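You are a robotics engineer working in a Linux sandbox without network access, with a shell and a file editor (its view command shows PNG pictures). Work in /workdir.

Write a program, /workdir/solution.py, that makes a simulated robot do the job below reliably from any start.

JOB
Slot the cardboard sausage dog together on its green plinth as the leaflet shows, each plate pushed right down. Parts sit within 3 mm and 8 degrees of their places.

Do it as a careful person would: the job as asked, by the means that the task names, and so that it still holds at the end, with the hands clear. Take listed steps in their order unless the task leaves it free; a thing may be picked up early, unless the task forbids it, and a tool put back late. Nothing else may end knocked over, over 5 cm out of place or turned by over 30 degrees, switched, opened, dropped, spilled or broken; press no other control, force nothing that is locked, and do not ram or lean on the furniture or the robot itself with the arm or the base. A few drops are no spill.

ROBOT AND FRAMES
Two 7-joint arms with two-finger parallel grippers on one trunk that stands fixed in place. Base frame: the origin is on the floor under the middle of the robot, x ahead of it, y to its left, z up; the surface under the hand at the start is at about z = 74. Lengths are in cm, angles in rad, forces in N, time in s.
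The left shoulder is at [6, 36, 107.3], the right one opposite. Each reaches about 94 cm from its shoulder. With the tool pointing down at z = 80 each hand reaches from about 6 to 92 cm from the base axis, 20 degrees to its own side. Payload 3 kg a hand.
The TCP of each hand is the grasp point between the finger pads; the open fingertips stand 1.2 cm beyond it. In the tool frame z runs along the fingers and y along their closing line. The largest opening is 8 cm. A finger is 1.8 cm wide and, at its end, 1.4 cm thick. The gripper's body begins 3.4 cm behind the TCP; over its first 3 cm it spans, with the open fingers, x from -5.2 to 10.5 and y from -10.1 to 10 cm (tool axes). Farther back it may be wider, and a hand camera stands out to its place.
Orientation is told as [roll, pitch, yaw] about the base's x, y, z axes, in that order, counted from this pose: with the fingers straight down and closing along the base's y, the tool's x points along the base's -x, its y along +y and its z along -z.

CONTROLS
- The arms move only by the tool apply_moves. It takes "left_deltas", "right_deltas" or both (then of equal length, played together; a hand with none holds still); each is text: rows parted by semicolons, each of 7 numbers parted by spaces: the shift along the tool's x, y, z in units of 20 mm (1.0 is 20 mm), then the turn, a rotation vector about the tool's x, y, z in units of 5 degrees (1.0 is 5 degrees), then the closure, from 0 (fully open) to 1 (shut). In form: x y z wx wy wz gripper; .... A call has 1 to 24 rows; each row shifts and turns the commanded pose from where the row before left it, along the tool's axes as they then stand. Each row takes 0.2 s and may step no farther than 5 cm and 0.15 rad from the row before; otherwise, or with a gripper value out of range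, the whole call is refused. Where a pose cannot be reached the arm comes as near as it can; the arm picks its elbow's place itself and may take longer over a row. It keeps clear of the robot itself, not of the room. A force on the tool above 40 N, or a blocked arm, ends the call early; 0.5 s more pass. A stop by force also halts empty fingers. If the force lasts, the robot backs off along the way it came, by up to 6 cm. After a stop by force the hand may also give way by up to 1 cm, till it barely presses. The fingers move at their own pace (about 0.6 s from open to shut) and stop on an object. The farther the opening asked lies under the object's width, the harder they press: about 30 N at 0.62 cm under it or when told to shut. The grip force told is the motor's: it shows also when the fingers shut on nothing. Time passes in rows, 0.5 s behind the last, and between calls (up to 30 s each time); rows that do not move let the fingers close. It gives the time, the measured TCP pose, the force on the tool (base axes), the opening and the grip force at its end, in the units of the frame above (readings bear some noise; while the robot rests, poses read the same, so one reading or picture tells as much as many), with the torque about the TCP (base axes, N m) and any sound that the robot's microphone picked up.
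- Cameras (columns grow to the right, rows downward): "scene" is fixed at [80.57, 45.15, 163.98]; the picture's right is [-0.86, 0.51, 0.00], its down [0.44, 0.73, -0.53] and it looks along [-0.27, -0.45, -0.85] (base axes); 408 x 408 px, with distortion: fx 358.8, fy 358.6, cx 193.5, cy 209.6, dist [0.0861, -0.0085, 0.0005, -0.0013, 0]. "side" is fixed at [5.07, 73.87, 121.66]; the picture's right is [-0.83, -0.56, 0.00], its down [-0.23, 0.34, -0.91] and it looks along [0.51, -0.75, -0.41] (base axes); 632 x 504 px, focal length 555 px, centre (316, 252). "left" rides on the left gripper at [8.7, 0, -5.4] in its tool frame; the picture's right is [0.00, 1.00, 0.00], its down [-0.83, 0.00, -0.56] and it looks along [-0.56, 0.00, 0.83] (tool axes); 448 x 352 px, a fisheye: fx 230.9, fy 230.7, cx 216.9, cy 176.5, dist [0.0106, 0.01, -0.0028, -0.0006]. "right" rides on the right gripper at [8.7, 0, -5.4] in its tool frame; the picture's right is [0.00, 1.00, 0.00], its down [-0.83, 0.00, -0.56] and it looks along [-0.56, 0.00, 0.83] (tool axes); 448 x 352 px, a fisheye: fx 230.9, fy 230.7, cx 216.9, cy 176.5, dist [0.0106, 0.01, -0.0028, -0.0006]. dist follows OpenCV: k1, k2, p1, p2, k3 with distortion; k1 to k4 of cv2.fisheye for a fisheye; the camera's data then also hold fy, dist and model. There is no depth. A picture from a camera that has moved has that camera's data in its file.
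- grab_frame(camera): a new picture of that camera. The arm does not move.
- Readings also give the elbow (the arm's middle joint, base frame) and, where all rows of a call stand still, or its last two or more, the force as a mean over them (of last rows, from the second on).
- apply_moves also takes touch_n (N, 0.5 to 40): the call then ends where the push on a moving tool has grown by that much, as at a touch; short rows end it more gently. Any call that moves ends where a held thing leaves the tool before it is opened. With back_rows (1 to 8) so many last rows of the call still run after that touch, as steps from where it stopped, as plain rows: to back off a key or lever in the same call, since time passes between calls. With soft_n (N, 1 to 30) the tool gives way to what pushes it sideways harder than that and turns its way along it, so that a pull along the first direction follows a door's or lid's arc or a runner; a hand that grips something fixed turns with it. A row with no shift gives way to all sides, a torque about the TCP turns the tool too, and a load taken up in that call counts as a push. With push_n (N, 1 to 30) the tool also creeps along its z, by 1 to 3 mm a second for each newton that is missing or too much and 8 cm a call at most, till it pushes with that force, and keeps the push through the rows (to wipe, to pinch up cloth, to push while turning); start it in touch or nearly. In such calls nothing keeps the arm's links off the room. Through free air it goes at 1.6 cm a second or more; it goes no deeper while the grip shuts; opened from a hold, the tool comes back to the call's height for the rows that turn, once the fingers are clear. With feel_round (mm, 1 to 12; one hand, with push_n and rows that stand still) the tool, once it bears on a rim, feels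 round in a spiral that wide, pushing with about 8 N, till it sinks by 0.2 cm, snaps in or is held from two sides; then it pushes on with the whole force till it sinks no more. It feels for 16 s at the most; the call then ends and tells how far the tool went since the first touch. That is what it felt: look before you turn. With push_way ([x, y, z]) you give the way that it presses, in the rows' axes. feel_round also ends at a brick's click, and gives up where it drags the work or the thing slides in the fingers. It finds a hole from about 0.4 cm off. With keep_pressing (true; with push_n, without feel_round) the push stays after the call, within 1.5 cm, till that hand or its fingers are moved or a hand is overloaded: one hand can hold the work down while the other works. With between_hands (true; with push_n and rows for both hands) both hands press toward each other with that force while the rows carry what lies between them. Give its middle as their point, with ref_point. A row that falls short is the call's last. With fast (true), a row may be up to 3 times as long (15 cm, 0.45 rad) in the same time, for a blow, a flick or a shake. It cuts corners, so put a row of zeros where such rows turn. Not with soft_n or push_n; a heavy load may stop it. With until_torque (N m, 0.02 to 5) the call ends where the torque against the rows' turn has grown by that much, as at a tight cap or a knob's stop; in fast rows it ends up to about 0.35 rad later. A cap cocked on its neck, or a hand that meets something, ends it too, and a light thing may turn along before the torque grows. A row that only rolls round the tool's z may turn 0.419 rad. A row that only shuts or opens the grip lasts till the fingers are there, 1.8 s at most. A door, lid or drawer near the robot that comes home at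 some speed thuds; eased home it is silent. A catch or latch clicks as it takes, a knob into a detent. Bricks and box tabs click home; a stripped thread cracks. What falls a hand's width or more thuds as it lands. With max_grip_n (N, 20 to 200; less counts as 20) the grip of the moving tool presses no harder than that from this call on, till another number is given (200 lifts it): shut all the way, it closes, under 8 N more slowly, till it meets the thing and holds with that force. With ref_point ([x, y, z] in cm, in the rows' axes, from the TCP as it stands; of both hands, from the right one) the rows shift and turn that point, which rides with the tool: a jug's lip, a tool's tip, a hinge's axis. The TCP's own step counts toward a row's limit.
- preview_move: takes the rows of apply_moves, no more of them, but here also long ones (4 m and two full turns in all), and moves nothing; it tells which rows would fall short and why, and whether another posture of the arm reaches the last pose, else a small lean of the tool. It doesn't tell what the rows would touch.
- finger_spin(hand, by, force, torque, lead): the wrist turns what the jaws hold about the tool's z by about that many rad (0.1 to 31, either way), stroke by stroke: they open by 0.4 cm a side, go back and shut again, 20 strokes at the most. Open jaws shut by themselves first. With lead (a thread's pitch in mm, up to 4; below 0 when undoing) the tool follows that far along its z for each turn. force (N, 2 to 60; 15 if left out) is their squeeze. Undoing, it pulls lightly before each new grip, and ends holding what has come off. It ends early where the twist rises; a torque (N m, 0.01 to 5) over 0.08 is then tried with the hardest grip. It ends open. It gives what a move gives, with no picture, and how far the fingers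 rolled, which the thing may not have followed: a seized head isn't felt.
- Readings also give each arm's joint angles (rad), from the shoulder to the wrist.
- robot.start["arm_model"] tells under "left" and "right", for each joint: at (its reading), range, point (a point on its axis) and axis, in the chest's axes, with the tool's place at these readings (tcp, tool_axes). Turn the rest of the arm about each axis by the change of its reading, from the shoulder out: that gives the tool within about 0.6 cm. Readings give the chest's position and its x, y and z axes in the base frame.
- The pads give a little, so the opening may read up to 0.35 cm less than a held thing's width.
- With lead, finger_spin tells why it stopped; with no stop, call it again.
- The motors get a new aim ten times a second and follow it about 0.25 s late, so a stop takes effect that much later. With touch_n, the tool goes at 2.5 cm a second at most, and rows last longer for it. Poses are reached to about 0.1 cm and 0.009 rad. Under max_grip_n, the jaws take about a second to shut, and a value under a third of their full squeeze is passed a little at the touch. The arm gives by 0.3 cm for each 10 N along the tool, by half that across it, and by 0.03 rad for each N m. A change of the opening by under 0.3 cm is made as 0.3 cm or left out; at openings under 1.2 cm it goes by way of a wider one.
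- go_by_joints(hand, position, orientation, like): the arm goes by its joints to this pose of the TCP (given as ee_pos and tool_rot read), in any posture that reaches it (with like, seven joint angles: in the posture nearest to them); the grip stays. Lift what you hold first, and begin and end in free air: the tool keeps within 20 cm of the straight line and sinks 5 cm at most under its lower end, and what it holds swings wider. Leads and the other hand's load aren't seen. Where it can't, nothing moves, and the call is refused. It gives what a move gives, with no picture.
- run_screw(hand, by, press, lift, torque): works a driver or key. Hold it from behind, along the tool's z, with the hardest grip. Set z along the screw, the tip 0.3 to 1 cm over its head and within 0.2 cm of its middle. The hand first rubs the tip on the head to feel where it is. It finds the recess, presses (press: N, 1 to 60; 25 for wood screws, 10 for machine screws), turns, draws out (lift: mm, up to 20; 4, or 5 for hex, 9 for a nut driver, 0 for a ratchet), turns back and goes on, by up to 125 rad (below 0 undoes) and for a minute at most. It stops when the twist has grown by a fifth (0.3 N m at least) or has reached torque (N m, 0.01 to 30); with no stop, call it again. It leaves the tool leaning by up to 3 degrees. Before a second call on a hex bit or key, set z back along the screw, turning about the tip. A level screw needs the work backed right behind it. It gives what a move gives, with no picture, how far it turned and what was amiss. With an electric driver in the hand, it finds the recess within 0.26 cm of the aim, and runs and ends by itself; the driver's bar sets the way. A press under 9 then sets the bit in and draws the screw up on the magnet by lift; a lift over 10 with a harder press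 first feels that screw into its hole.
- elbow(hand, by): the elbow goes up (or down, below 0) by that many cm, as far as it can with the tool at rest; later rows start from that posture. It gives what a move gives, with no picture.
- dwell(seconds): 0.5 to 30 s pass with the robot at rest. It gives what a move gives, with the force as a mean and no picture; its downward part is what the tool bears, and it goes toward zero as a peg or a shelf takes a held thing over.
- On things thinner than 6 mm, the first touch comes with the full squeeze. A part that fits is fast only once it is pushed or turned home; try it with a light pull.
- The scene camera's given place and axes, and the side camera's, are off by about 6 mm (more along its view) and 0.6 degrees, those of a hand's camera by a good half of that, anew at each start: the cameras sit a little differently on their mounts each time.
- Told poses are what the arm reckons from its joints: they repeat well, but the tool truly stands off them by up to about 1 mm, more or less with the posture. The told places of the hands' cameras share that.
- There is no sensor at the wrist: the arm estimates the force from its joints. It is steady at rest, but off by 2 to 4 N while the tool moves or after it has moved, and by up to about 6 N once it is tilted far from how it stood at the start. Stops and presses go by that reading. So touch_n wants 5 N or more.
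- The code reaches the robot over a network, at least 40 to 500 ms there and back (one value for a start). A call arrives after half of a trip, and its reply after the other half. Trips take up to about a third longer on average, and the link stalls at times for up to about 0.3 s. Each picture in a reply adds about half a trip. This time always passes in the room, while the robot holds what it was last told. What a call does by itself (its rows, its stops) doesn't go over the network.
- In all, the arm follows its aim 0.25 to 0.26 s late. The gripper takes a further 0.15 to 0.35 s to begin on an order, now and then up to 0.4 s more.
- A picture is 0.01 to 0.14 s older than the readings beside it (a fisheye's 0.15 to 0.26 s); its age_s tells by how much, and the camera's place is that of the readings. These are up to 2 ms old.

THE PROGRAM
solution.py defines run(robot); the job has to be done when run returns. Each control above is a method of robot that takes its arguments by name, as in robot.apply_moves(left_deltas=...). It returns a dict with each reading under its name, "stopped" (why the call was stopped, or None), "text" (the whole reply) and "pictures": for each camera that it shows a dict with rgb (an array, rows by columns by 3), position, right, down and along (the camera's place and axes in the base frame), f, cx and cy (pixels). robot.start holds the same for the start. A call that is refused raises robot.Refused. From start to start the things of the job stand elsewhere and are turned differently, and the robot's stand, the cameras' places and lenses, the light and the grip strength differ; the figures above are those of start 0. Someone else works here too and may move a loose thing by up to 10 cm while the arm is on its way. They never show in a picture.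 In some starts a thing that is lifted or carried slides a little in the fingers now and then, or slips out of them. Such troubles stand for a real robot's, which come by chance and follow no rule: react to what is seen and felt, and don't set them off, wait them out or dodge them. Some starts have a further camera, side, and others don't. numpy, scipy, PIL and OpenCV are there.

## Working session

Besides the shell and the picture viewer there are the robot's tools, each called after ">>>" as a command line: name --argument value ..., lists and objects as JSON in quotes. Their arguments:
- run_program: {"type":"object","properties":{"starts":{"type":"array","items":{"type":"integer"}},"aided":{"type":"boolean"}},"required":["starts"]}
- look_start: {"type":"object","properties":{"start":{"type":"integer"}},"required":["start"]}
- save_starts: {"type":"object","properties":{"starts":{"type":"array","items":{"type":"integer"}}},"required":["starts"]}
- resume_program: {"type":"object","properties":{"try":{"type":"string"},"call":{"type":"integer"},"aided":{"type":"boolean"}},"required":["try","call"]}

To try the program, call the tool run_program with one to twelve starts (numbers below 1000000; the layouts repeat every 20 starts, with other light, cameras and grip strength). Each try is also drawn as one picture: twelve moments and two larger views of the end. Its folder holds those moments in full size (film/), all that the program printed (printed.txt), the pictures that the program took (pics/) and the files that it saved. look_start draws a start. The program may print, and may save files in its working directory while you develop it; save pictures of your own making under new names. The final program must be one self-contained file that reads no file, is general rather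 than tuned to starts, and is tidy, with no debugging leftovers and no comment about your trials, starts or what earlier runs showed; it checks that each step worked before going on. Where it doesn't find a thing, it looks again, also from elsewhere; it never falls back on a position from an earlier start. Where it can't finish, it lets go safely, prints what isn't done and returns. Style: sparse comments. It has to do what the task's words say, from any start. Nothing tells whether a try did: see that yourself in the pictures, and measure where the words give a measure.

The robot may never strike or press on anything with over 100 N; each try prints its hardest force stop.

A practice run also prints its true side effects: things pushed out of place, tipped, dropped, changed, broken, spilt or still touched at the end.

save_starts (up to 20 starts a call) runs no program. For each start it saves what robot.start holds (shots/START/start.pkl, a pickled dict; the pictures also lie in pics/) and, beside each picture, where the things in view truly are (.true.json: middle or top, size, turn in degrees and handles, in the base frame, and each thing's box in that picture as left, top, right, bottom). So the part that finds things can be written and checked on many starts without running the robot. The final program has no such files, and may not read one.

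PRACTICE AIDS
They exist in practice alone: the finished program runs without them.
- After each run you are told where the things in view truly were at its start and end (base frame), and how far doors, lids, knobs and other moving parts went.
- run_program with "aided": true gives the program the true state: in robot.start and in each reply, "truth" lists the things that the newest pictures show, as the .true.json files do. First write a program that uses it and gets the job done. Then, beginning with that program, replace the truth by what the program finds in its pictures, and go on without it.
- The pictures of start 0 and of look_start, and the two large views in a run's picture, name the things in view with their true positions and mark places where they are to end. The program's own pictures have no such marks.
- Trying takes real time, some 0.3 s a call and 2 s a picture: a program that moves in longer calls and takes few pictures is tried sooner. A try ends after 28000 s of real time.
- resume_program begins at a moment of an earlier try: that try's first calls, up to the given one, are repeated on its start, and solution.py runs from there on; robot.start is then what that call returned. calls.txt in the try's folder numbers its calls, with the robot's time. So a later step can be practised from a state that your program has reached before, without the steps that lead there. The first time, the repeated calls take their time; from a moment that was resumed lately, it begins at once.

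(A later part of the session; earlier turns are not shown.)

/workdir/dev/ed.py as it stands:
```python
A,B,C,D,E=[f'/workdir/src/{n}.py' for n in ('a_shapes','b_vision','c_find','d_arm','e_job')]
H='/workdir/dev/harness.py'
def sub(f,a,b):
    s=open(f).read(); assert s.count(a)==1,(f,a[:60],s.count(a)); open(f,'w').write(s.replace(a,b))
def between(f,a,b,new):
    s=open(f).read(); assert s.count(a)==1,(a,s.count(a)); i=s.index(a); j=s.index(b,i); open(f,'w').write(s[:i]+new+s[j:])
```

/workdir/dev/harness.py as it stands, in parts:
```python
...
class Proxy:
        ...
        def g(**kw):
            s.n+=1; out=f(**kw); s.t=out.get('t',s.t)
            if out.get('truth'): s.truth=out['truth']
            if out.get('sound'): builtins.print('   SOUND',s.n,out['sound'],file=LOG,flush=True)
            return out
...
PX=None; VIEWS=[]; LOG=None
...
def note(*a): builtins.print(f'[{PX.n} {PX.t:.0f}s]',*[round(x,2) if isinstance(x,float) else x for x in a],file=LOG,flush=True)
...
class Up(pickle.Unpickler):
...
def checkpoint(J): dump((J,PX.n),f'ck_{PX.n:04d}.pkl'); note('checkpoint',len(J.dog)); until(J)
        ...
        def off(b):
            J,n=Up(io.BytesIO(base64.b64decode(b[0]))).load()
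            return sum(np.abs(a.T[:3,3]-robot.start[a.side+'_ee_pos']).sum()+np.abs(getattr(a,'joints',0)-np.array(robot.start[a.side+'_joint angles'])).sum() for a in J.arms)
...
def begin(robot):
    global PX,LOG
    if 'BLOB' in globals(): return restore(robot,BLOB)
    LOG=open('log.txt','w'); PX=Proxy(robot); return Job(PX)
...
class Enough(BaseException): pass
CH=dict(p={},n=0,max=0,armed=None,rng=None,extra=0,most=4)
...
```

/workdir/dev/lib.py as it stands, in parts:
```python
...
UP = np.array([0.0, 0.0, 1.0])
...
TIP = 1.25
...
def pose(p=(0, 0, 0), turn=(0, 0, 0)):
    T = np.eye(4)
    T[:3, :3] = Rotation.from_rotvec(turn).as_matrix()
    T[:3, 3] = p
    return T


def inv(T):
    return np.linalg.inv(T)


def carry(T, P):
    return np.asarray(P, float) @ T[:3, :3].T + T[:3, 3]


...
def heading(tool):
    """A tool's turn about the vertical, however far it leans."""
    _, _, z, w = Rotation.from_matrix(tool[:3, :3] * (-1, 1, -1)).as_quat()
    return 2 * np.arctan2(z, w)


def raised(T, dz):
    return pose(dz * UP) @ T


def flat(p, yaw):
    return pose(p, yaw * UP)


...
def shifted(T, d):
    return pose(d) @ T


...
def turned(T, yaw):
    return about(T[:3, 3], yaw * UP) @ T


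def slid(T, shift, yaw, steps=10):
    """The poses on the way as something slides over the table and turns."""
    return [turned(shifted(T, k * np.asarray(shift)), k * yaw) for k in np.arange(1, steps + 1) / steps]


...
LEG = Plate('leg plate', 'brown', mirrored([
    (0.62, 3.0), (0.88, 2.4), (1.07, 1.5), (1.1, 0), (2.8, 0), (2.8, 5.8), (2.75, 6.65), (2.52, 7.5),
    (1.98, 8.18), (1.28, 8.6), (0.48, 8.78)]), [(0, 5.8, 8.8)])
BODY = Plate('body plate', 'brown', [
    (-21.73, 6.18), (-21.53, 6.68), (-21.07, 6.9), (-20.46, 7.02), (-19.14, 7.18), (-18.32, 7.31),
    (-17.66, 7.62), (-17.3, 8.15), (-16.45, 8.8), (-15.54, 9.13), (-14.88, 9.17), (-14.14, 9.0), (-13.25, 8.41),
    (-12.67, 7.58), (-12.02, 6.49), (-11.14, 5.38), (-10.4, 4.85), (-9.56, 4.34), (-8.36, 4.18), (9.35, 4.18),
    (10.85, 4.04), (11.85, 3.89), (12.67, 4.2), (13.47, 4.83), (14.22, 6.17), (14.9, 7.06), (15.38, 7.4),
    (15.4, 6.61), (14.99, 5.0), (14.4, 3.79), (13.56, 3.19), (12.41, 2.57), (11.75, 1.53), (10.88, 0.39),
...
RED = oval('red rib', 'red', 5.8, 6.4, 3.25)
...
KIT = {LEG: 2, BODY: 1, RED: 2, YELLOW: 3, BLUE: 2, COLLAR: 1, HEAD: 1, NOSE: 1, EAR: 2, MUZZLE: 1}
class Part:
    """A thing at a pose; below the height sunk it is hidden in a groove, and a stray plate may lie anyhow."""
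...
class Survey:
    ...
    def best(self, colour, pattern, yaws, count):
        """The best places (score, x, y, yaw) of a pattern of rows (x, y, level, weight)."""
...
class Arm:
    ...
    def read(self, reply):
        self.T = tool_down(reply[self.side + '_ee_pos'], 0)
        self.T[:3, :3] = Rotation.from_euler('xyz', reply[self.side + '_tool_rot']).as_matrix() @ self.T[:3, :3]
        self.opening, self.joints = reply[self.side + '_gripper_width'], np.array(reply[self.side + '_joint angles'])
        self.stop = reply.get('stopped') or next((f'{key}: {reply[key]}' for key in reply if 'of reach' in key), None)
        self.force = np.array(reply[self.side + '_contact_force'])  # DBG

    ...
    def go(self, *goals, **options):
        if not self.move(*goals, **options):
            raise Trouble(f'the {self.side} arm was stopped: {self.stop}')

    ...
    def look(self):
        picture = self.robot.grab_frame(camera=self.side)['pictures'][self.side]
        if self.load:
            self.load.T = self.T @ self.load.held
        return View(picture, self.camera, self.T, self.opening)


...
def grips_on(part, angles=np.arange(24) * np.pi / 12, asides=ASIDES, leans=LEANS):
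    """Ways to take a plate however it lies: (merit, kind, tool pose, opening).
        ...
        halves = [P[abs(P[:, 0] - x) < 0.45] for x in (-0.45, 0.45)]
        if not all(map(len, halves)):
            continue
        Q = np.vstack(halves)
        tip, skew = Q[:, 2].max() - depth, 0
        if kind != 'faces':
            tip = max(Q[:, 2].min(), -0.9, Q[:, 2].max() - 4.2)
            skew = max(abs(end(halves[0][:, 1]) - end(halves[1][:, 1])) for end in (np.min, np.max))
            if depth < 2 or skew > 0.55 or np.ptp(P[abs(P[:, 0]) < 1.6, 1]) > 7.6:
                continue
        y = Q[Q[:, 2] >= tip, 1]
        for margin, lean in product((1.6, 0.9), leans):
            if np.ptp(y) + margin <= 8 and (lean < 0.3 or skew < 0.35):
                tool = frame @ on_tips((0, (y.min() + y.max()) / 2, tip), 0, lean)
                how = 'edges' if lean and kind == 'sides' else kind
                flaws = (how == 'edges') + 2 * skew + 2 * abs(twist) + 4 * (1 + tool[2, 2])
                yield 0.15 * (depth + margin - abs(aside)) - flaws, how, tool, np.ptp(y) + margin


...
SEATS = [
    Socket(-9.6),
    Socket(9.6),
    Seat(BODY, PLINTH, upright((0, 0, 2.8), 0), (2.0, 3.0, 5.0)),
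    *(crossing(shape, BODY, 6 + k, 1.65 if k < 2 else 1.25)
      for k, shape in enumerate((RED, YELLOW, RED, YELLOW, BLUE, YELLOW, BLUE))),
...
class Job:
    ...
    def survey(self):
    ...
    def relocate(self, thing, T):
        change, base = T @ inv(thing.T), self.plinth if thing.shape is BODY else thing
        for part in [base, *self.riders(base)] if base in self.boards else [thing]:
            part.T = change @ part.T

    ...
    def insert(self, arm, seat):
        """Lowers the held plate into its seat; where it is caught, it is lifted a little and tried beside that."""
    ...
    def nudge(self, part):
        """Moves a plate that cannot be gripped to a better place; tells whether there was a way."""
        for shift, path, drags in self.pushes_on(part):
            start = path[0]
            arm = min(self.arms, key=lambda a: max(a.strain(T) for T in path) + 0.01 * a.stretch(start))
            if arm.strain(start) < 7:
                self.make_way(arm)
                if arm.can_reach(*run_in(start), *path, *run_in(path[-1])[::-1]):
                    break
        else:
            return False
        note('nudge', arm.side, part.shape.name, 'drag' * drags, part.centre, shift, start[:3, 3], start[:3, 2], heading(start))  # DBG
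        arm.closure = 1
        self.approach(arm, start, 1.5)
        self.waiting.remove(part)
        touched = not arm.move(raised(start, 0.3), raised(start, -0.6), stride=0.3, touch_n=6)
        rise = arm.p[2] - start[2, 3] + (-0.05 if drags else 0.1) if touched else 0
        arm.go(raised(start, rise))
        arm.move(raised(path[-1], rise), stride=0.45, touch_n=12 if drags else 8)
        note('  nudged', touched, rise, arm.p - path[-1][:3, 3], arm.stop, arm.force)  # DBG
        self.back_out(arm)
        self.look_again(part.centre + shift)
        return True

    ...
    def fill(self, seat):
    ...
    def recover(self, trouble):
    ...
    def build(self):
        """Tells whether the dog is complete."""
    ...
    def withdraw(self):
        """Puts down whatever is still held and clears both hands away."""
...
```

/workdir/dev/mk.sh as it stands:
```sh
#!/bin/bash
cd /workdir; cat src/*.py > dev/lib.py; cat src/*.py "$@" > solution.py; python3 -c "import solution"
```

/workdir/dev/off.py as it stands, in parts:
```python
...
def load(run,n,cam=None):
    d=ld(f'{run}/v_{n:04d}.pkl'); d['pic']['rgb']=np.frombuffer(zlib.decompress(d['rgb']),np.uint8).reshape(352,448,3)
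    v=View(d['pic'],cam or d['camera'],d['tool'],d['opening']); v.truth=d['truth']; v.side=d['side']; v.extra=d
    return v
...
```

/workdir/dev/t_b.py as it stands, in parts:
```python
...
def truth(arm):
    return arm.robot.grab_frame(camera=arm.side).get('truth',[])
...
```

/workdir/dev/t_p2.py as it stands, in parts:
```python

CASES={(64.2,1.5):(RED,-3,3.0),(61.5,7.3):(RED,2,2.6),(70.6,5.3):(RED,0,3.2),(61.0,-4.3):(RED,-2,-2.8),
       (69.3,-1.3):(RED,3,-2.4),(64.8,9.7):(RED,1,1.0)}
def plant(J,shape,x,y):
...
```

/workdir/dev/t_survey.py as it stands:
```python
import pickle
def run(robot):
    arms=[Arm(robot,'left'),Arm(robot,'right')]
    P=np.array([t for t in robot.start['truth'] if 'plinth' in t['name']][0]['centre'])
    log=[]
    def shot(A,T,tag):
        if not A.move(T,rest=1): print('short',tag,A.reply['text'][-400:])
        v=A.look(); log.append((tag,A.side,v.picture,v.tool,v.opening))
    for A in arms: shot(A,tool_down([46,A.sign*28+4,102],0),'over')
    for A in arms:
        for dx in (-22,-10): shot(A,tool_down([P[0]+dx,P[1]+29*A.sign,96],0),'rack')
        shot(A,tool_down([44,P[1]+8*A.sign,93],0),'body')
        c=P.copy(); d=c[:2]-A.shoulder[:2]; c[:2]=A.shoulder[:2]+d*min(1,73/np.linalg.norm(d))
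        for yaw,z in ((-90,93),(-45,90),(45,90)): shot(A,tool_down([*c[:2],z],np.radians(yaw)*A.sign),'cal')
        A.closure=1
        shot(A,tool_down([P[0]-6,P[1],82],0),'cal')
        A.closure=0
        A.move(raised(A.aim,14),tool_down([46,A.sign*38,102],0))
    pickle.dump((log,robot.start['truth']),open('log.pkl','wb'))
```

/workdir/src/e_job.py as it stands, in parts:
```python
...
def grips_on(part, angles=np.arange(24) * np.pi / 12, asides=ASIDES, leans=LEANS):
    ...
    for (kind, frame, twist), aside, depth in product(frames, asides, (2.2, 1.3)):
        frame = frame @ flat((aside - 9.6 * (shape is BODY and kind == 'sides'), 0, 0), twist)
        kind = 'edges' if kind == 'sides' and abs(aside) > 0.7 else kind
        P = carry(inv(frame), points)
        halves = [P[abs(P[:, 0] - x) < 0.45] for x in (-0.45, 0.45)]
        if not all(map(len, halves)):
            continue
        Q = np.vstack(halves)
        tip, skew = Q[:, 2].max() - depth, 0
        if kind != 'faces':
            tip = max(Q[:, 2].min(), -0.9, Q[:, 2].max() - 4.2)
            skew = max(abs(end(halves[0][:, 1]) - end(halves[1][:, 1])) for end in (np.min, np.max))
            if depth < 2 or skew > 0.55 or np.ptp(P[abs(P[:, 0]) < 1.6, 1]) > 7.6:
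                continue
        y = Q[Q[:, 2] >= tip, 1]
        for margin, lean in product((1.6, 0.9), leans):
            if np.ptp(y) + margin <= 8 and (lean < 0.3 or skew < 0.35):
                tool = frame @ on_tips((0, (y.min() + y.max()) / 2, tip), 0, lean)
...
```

```bash
cd /workdir; PYTHONPATH=dev python3 - <<'E'
from ed import *
sub(E,"(lean < 0.3 or skew < 0.35)","skew < (0.4 if lean < 0.3 else 0.17)")
sub(E,"if depth < 2 or skew > 0.55 or np.ptp","if depth < 2 or np.ptp")
sub(E,"(-0.05 if drags else 0.1)","(-0.25 if drags else 0.1)")
sub(E,"touch_n=12 if drags else 8","touch_n=15 if drags else 8")
s=open('dev/t_p2.py').read()
i=s.index('MOVES=')
s=s[:i].replace("(70.6,5.3):(RED,0,3.2),","")+'''
MOVES={(60.8,9.2):('plinth',12.5,6.5),(67.4,8.5):('plinth',-1.0,-6.5),(71.2,11.9):('plinth',11,-5),(70.6,5.3):('boards',),(63.6,6.9):('late',)}
_room=Job.make_room
def far_room(x,y):
    def room(J,arm,seat):
        Job.make_room=_room
        before=J.plinth.T; best=shifted(before,(carry(J.mat,(x,y,0))-J.plinth.p)*(1,1,0))
        start=raised(arm.aim,arm.p[2]-arm.aim[2,3]+0.15); end=best@inv(before)@start; J.plinth.T=best
        arm.go(start,*slid(start,(end-start)[:3,3],0),stride=0.6)
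        arm.go(*(raised(turned(end,0.018*(-1)**k),0.2*k) for k in range(5) for _ in range(3)),raised(end,1.5),raised(end,3))
        note('far',arm.force); J.insert(arm,seat); truth(None,J.plinth); note('plinth now',carry(inv(J.mat),J.plinth.p))
        _room(J,arm,seat); truth(None,J.plinth)
    Job.make_room=room
_look2=Arm.look
def look2(arm):
    if PX.t>globals().get('LIMIT',1e9): globals()['LIMIT']=1e9; raise Enough('time')
    return _look2(arm)
Arm.look=look2
def run(robot):
    J=begin(robot); g=globals(); g['print']=lambda *a,**k: None
    try:
        p=np.array([t['centre'] for t in robot.start['truth'] if 'plinth' in t['name']][0][:2])
        near=lambda table: next((v for k,v in table.items() if np.linalg.norm(p-k)<0.7),None)
        if case:=near(CASES):
            J.survey(); plant(J,*case); g['UNTIL']=6; CH['most']=4; g['LIMIT']=800
        elif case:=near(MOVES):
            g['UNTIL']=5; g['LIMIT']=700; CH['most']=6
            if case[0]=='plinth':
                far_room(*case[1:]); _locate=Job.locate
                def locate(J,shape):
                    Job.locate=_locate; b=_locate(J,shape); b.T=shifted(b.T,(-4,-case[2],0)); return b
                if case[1]!=11: Job.locate=locate
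                else: J.survey(); J.relocate(J.plinth,turned(shifted(J.plinth.T,(5,-6,0)),0.3))
            elif case[0]=='boards':
                J.survey(); J.relocate(J.holder,turned(shifted(J.holder.T,(-4,5,0)),0.1)); J.relocate(J.racks[0],shifted(J.racks[0].T,(5,4,0))); J.relocate(J.racks[1],shifted(J.racks[1].T,(-7.4,-2,0)))
            else:
                J.survey(); J.relocate(J.plinth,shifted(J.plinth.T,(2,9.5,0)))
                for s in SEATS[:1]:
                    try: J.fill(s)
                    except Trouble as t: note('SETBACK',t); J.recover(t); J.fill(s)
                J.relocate(J.plinth,shifted(J.plinth.T,(5,-4,0)))
        r='DONE' if J.build() else 'GAVE UP'
        J.withdraw(); J.left.look()
    except BaseException as e:
        r=repr(e)[:150]; note('EXC',repr(e),'' if isinstance(e,Enough) else traceback.format_exc()[-900:]); g['UNTIL']=99; checkpoint(J)
    builtins.print(r,len(J.dog),PX.n,round(PX.t),'drops',CH['n'])
'''
open('dev/t_p3.py','w').write(s)
E
dev/mk.sh; cat > /tmp/sk.py <<'E'
import sys; sys.path.insert(0,'/workdir/dev')
from off import *
from collections import Counter
for sh in KIT:
    p=Part(sh,flat((60,0,74.8),0.3)@pose(-sh.centre),stray=True); c=Counter()
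    for m,k,T,o in grips_on(p):
        lean=np.arccos(min(1,-T[2,2])); off=carry(T,(0,0,TIP))-p.centre; ax=flat(0*UP,heading(T))[:3,0]
        if lean<0.01: c['up',k,round(abs(off@ax),1)]+=1
        if abs(lean-0.75)<0.01: c['lean',round(abs(off@ax+0.62),1)]+=1
    print(sh.name,dict(c))
E
python3 /tmp/sk.py; python3 - <<'E'
import pickle
d=pickle.load(open('/workdir/shots/0/start.pkl','rb')); print(d.keys())
E
grep -n "truth" dev/t_a.py dev/t_b.py dev/t_survey.py | head -5
```

```text
leg plate {('up', 'sides', np.float64(0.0)): 2, ('lean', np.float64(0.0)): 4, ('up', 'sides', np.float64(0.6)): 4, ('lean', np.float64(0.6)): 8, ('up', 'edges', np.float64(1.3)): 24, ('lean', np.float64(1.3)): 8, ('up', 'edges', np.float64(2.0)): 24, ('lean', np.float64(2.0)): 4, ('up', 'edges', np.float64(2.6)): 20, ('lean', np.float64(2.6)): 8, ('up', 'edges', np.float64(0.0)): 10, ('up', 'edges', np.float64(0.6)): 20}
body plate {('up', 'sides', np.float64(11.6)): 2, ('lean', np.float64(11.6)): 2, ('up', 'sides', np.float64(11.0)): 2, ('lean', np.float64(11.0)): 2, ('up', 'sides', np.float64(12.2)): 2, ('lean', np.float64(12.2)): 2, ('up', 'edges', np.float64(10.3)): 2, ('lean', np.float64(10.3)): 2, ('up', 'edges', np.float64(12.9)): 2, ('lean', np.float64(12.9)): 2, ('up', 'edges', np.float64(9.6)): 2, ('lean', np.float64(9.6)): 2, ('up', 'edges', np.float64(13.6)): 2, ('up', 'edges', np.float64(9.0)): 2, ('lean', np.float64(9.0)): 2, ('up', 'edges', np.float64(1.3)): 8, ('up', 'edges', np.float64(0.7)): 10, ('up', 'edges', np.float64(1.9)): 8, ('up', 'edges', np.float64(0.0)): 6, ('up', 'edges', np.float64(2.6)): 6, ('up', 'edges', np.float64(3.3)): 6, ('up', 'edges', np.float64(3.9)): 4, ('up', 'edges', np.float64(2.5)): 4, ('up', 'edges', np.float64(3.1)): 4, ('up', 'edges', np.float64(3.8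)): 4, ('up', 'edges', np.float64(1.2)): 4, ('up', 'edges', np.float64(4.5)): 4, ('up', 'edges', np.float64(0.5)): 4, ('up', 'edges', np.float64(5.1)): 4, ('up', 'edges', np.float64(0.1)): 4, ('up', 'edges', np.float64(2.0)): 2, ('lean', np.float64(2.0)): 2, ('lean', np.float64(2.6)): 2, ('up', 'edges', np.float64(1.4)): 2, ('lean', np.float64(1.4)): 2, ('lean', np.float64(3.3)): 2, ('lean', np.float64(0.7)): 2, ('up', 'edges', np.float64(4.0)): 2, ('lean', np.float64(4.0)): 2, ('lean', np.float64(0.0)): 2, ('up', 'edges', np.float64(4.6)): 2, ('lean', np.float64(4.6)): 2, ('up', 'edges', np.float64(0.6)): 2, ('lean', np.float64(0.6)): 2}
red rib {('up', 'sides', np.float64(0.0)): 2, ('lean', np.float64(0.0)): 32, ('up', 'sides', np.float64(0.6)): 4, ('up', 'edges', np.float64(1.3)): 40, ('lean', np.float64(1.3)): 8, ('up', 'edges', np.float64(2.0)): 6, ('up', 'edges', np.float64(0.0)): 38, ('up', 'edges', np.float64(0.6)): 76, ('lean', np.float64(0.6)): 12}
yellow rib {('up', 'sides', np.float64(0.0)): 2, ('lean', np.float64(0.0)): 40, ('up', 'sides', np.float64(0.6)): 4, ('up', 'edges', np.float64(1.3)): 40, ('up', 'edges', np.float64(2.0)): 2, ('up', 'edges', np.float64(0.0)): 46, ('up', 'edges', np.float64(0.6)): 92, ('lean', np.float64(0.6)): 16, ('lean', np.float64(1.3)): 4}
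blue rib {('up', 'sides', np.float64(0.0)): 2, ('lean', np.float64(0.0)): 40, ('up', 'sides', np.float64(0.6)): 4, ('up', 'edges', np.float64(1.3)): 40, ('up', 'edges', np.float64(0.0)): 46, ('up', 'edges', np.float64(0.6)): 92, ('lean', np.float64(0.6)): 32}
collar {('up', 'sides', np.float64(0.0)): 2, ('lean', np.float64(0.0)): 10, ('up', 'sides', np.float64(0.6)): 4, ('up', 'edges', np.float64(1.3)): 16, ('up', 'edges', np.float64(2.0)): 16, ('up', 'edges', np.float64(0.0)): 28, ('up', 'edges', np.float64(0.6)): 43, ('lean', np.float64(0.6)): 9}
head plate {('up', 'sides', np.float64(0.0)): 2, ('lean', np.float64(0.0)): 32, ('up', 'sides', np.float64(0.6)): 4, ('up', 'edges', np.float64(1.3)): 24, ('up', 'edges', np.float64(0.0)): 46, ('up', 'edges', np.float64(0.6)): 82, ('lean', np.float64(0.6)): 24, ('lean', np.float64(1.3)): 8, ('up', 'edges', np.float64(2.0)): 4}
nose plate {('up', 'sides', np.float64(0.0)): 2, ('lean', np.float64(0.0)): 48, ('up', 'sides', np.float64(0.6)): 4, ('up', 'edges', np.float64(0.0)): 46, ('up', 'edges', np.float64(0.6)): 52, ('lean', np.float64(0.6)): 8}
ear plate {('up', 'sides', np.float64(0.0)): 2, ('lean', np.float64(0.0)): 16, ('up', 'sides', np.float64(0.6)): 4, ('up', 'edges', np.float64(1.3)): 16, ('lean', np.float64(1.3)): 2, ('up', 'edges', np.float64(2.0)): 24, ('up', 'edges', np.float64(0.0)): 30, ('up', 'edges', np.float64(0.6)): 36, ('lean', np.float64(0.6)): 8}
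muzzle plate {('up', 'sides', np.float64(0.0)): 2, ('lean', np.float64(0.0)): 40, ('up', 'sides', np.float64(0.6)): 4, ('up', 'edges', np.float64(1.3)): 16, ('up', 'edges', np.float64(0.0)): 46, ('up', 'edges', np.float64(0.6)): 84, ('lean', np.float64(0.6)): 16}
dict_keys(['stopped', 'text', 't', 'left_ee_pos', 'left_tool_rot', 'left_contact_force', 'left_wrist_torque', 'left_gripper_width', 'left_gripper_force', 'left_joint angles', 'left_elbow', 'right_ee_pos', 'right_tool_rot', 'right_contact_force', 'right_wrist_torque', 'right_gripper_width', 'right_gripper_force', 'right_joint angles', 'right_elbow', 'chest position', 'chest axes', 'pictures', 'arm_model'])
dev/t_a.py:5:    print('  TRUTH',[(t['name'],t['centre'],t['yaw'],t['tilt'],t['foot_top_z']) for t in arm.robot.grab_frame(camera=arm.side).get('truth',[]) if any(n in t['name'] for n in name)])
dev/t_b.py:3:def truth(arm):
dev/t_b.py:4:    return arm.robot.grab_frame(camera=arm.side).get('truth',[])
dev/t_b.py:12:        ts=truth(arm)
dev/t_b.py:27:        print('    lifted',arm.force,arm.reply['left_wrist_torque'],brief(truth(arm),['leg','head']))
```

```bash
cd /workdir; PYTHONPATH=dev python3 - <<'E'
from ed import *
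sub(E,"tip, skew = Q[:, 2].max() - depth, 0\n","tip, skew, taper = Q[:, 2].max() - depth, 0, 0\n")
sub(E,"            if depth < 2 or np.ptp(P[abs(P[:, 0]) < 1.6, 1]) > 7.6:\n","""            width = np.ptp(P[abs(P[:, 0]) < 1.6, 1])
            taper = width - np.ptp(Q[abs(Q[:, 0]) <= np.quantile(abs(Q[:, 0]), 0.3), 1])
            if depth < 2 or skew > 0.45 or width > 7.6:
""")
sub(E," and skew < (0.4 if lean < 0.3 else 0.17):"," and (lean < 0.3 or taper < 0.25):  # a leaning finger bears on one spot only")
E
dev/mk.sh; sed -i "s/print(sh.name,dict(c))/print(sh.name,{float(k[-1]):v for k,v in c.items() if k[0]=='lean'})/" /tmp/sk.py; python3 /tmp/sk.py; sed -n '/^def grips_on/,/^class Seat/p' src/e_job.py; dev/mk.sh dev/harness.py dev/t_p3.py
```

```text
leg plate {0.0: 4, 0.6: 8, 1.3: 8, 2.0: 8, 2.6: 8}
body plate {11.6: 2, 11.0: 2, 12.2: 2, 10.3: 2, 12.9: 2, 9.6: 2, 13.6: 2, 9.0: 2, 2.0: 2, 2.6: 2, 1.4: 2, 3.3: 2, 0.7: 2, 4.0: 2, 0.0: 2, 4.6: 2, 0.6: 2}
red rib {0.0: 32, 0.6: 52, 1.3: 16}
yellow rib {0.0: 48, 0.6: 64, 1.3: 16}
blue rib {0.0: 48, 0.6: 88, 1.3: 16}
collar {0.0: 10, 0.6: 23, 1.3: 14, 2.0: 8}
head plate {0.0: 40, 0.6: 52, 1.3: 16}
nose plate {0.0: 48, 0.6: 32}
ear plate {0.0: 16, 0.6: 16, 1.3: 8, 2.0: 8}
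muzzle plate {0.0: 48, 0.6: 48, 1.3: 6}
def grips_on(part, angles=np.arange(24) * np.pi / 12, asides=ASIDES, leans=LEANS):
    """Ways to take a plate however it lies: (merit, kind, tool pose, opening).

    The kinds: by its 'faces', by its 'sides' so that the other hand can take it over, or by any other 'edges'.
    """
    shape, slope = part.shape, np.arccos(min(part.normal[2], 1))
    middle = carry(part.T, (-1.2, 2.1, 0)) if shape is BODY else part.centre
    frames = []
    if slope < 0.9:
        way = -part.laid()[:3, 0] if shape is BODY else part.laid()[:3, 1]
        lean = pose(middle, turn_onto(UP, part.normal) * (slope > 0.1))
        frames += [('edges' if a else 'sides', lean @ flat(0 * UP, np.arctan2(way[1], way[0]) + a), 0) for a in angles]
    for yaw in np.arctan2(part.normal[1], part.normal[0]) + np.array((0, np.pi)):
        if slope > 0.2:
            frames.append(('edges', flat(middle, yaw), 0))
        if slope > 0.75:
            frames += [('faces', flat(middle, yaw + np.pi / 2), twist) for twist in TWISTS]
    points = carry(part.T, np.vstack([shape.face + z * UP for z in (-THICK / 2, THICK / 2)]))
    for (kind, frame, twist), aside, depth in product(frames, asides, (2.2, 1.3)):
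        frame = frame @ flat((aside - 9.6 * (shape is BODY and kind == 'sides'), 0, 0), twist)
        kind = 'edges' if kind == 'sides' and abs(aside) > 0.7 else kind
        P = carry(inv(frame), points)
        halves = [P[abs(P[:, 0] - x) < 0.45] for x in (-0.45, 0.45)]
        if not all(map(len, halves)):
            continue
        Q = np.vstack(halves)
        tip, skew, taper = Q[:, 2].max() - depth, 0, 0
        if kind != 'faces':
            tip = max(Q[:, 2].min(), -0.9, Q[:, 2].max() - 4.2)
            skew = max(abs(end(halves[0][:, 1]) - end(halves[1][:, 1])) for end in (np.min, np.max))
            width = np.ptp(P[abs(P[:, 0]) < 1.6, 1])
            taper = width - np.ptp(Q[abs(Q[:, 0]) <= np.quantile(abs(Q[:, 0]), 0.3), 1])
            if depth < 2 or skew > 0.45 or width > 7.6:
                continue
        y = Q[Q[:, 2] >= tip, 1]
        for margin, lean in product((1.6, 0.9), leans):
            if np.ptp(y) + margin <= 8 and (lean < 0.3 or taper < 0.25):  # a leaning finger bears on one spot only
                tool = frame @ on_tips((0, (y.min() + y.max()) / 2, tip), 0, lean)
                how = 'edges' if lean and kind == 'sides' else kind
                flaws = (how == 'edges') + 2 * skew + 2 * abs(twist) + 4 * (1 + tool[2, 2])
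                yield 0.15 * (depth + margin - abs(aside)) - flaws, how, tool, np.ptp(y) + margin


class Seat:
```

```bash
cd /workdir; PYTHONPATH=dev python3 - <<'E'
from ed import *
sub(E,"tip, skew, taper = Q[:, 2].max() - depth, 0, 0\n","tip, skew = Q[:, 2].max() - depth, 0\n")
sub(E,"""            width = np.ptp(P[abs(P[:, 0]) < 1.6, 1])
            taper = width - np.ptp(Q[abs(Q[:, 0]) <= np.quantile(abs(Q[:, 0]), 0.3), 1])
            if depth < 2 or skew > 0.45 or width > 7.6:
""","            if depth < 2 or skew > 0.45 or np.ptp(P[abs(P[:, 0]) < 1.6, 1]) > 7.6:\n")
sub(E," and (lean < 0.3 or taper < 0.25):  # a leaning finger bears on one spot only"," and (lean < 0.3 or firm):")
sub(E,"        y = Q[Q[:, 2] >= tip, 1]\n","""        y = Q[Q[:, 2] >= tip, 1]
        # leaning fingers bear on one spot each, and squeeze a round plate out unless they take it by its middle
        firm = kind == 'faces' or abs(aside) < 0.7 or (shape in (LEG, BODY) and skew < 0.15)
""")
E
dev/mk.sh; python3 /tmp/sk.py; dev/mk.sh dev/harness.py dev/t_p3.py
```

```text
leg plate {0.0: 12, 0.6: 24, 1.3: 8, 2.0: 4, 2.6: 8}
body plate {11.6: 2, 11.0: 2, 12.2: 2, 10.3: 2, 12.9: 2, 9.6: 2, 9.0: 2, 1.3: 4, 0.7: 6, 1.9: 8, 2.5: 4, 3.1: 4, 2.0: 2, 2.6: 2, 1.4: 2, 3.3: 2, 4.0: 2, 0.0: 2, 4.6: 2, 0.6: 2}
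red rib {0.0: 40, 0.6: 80}
yellow rib {0.0: 48, 0.6: 96}
blue rib {0.0: 48, 0.6: 96}
collar {0.0: 38, 0.6: 47}
head plate {0.0: 48, 0.6: 92}
nose plate {0.0: 48, 0.6: 72}
ear plate {0.0: 40, 0.6: 40}
muzzle plate {0.0: 48, 0.6: 96}
```

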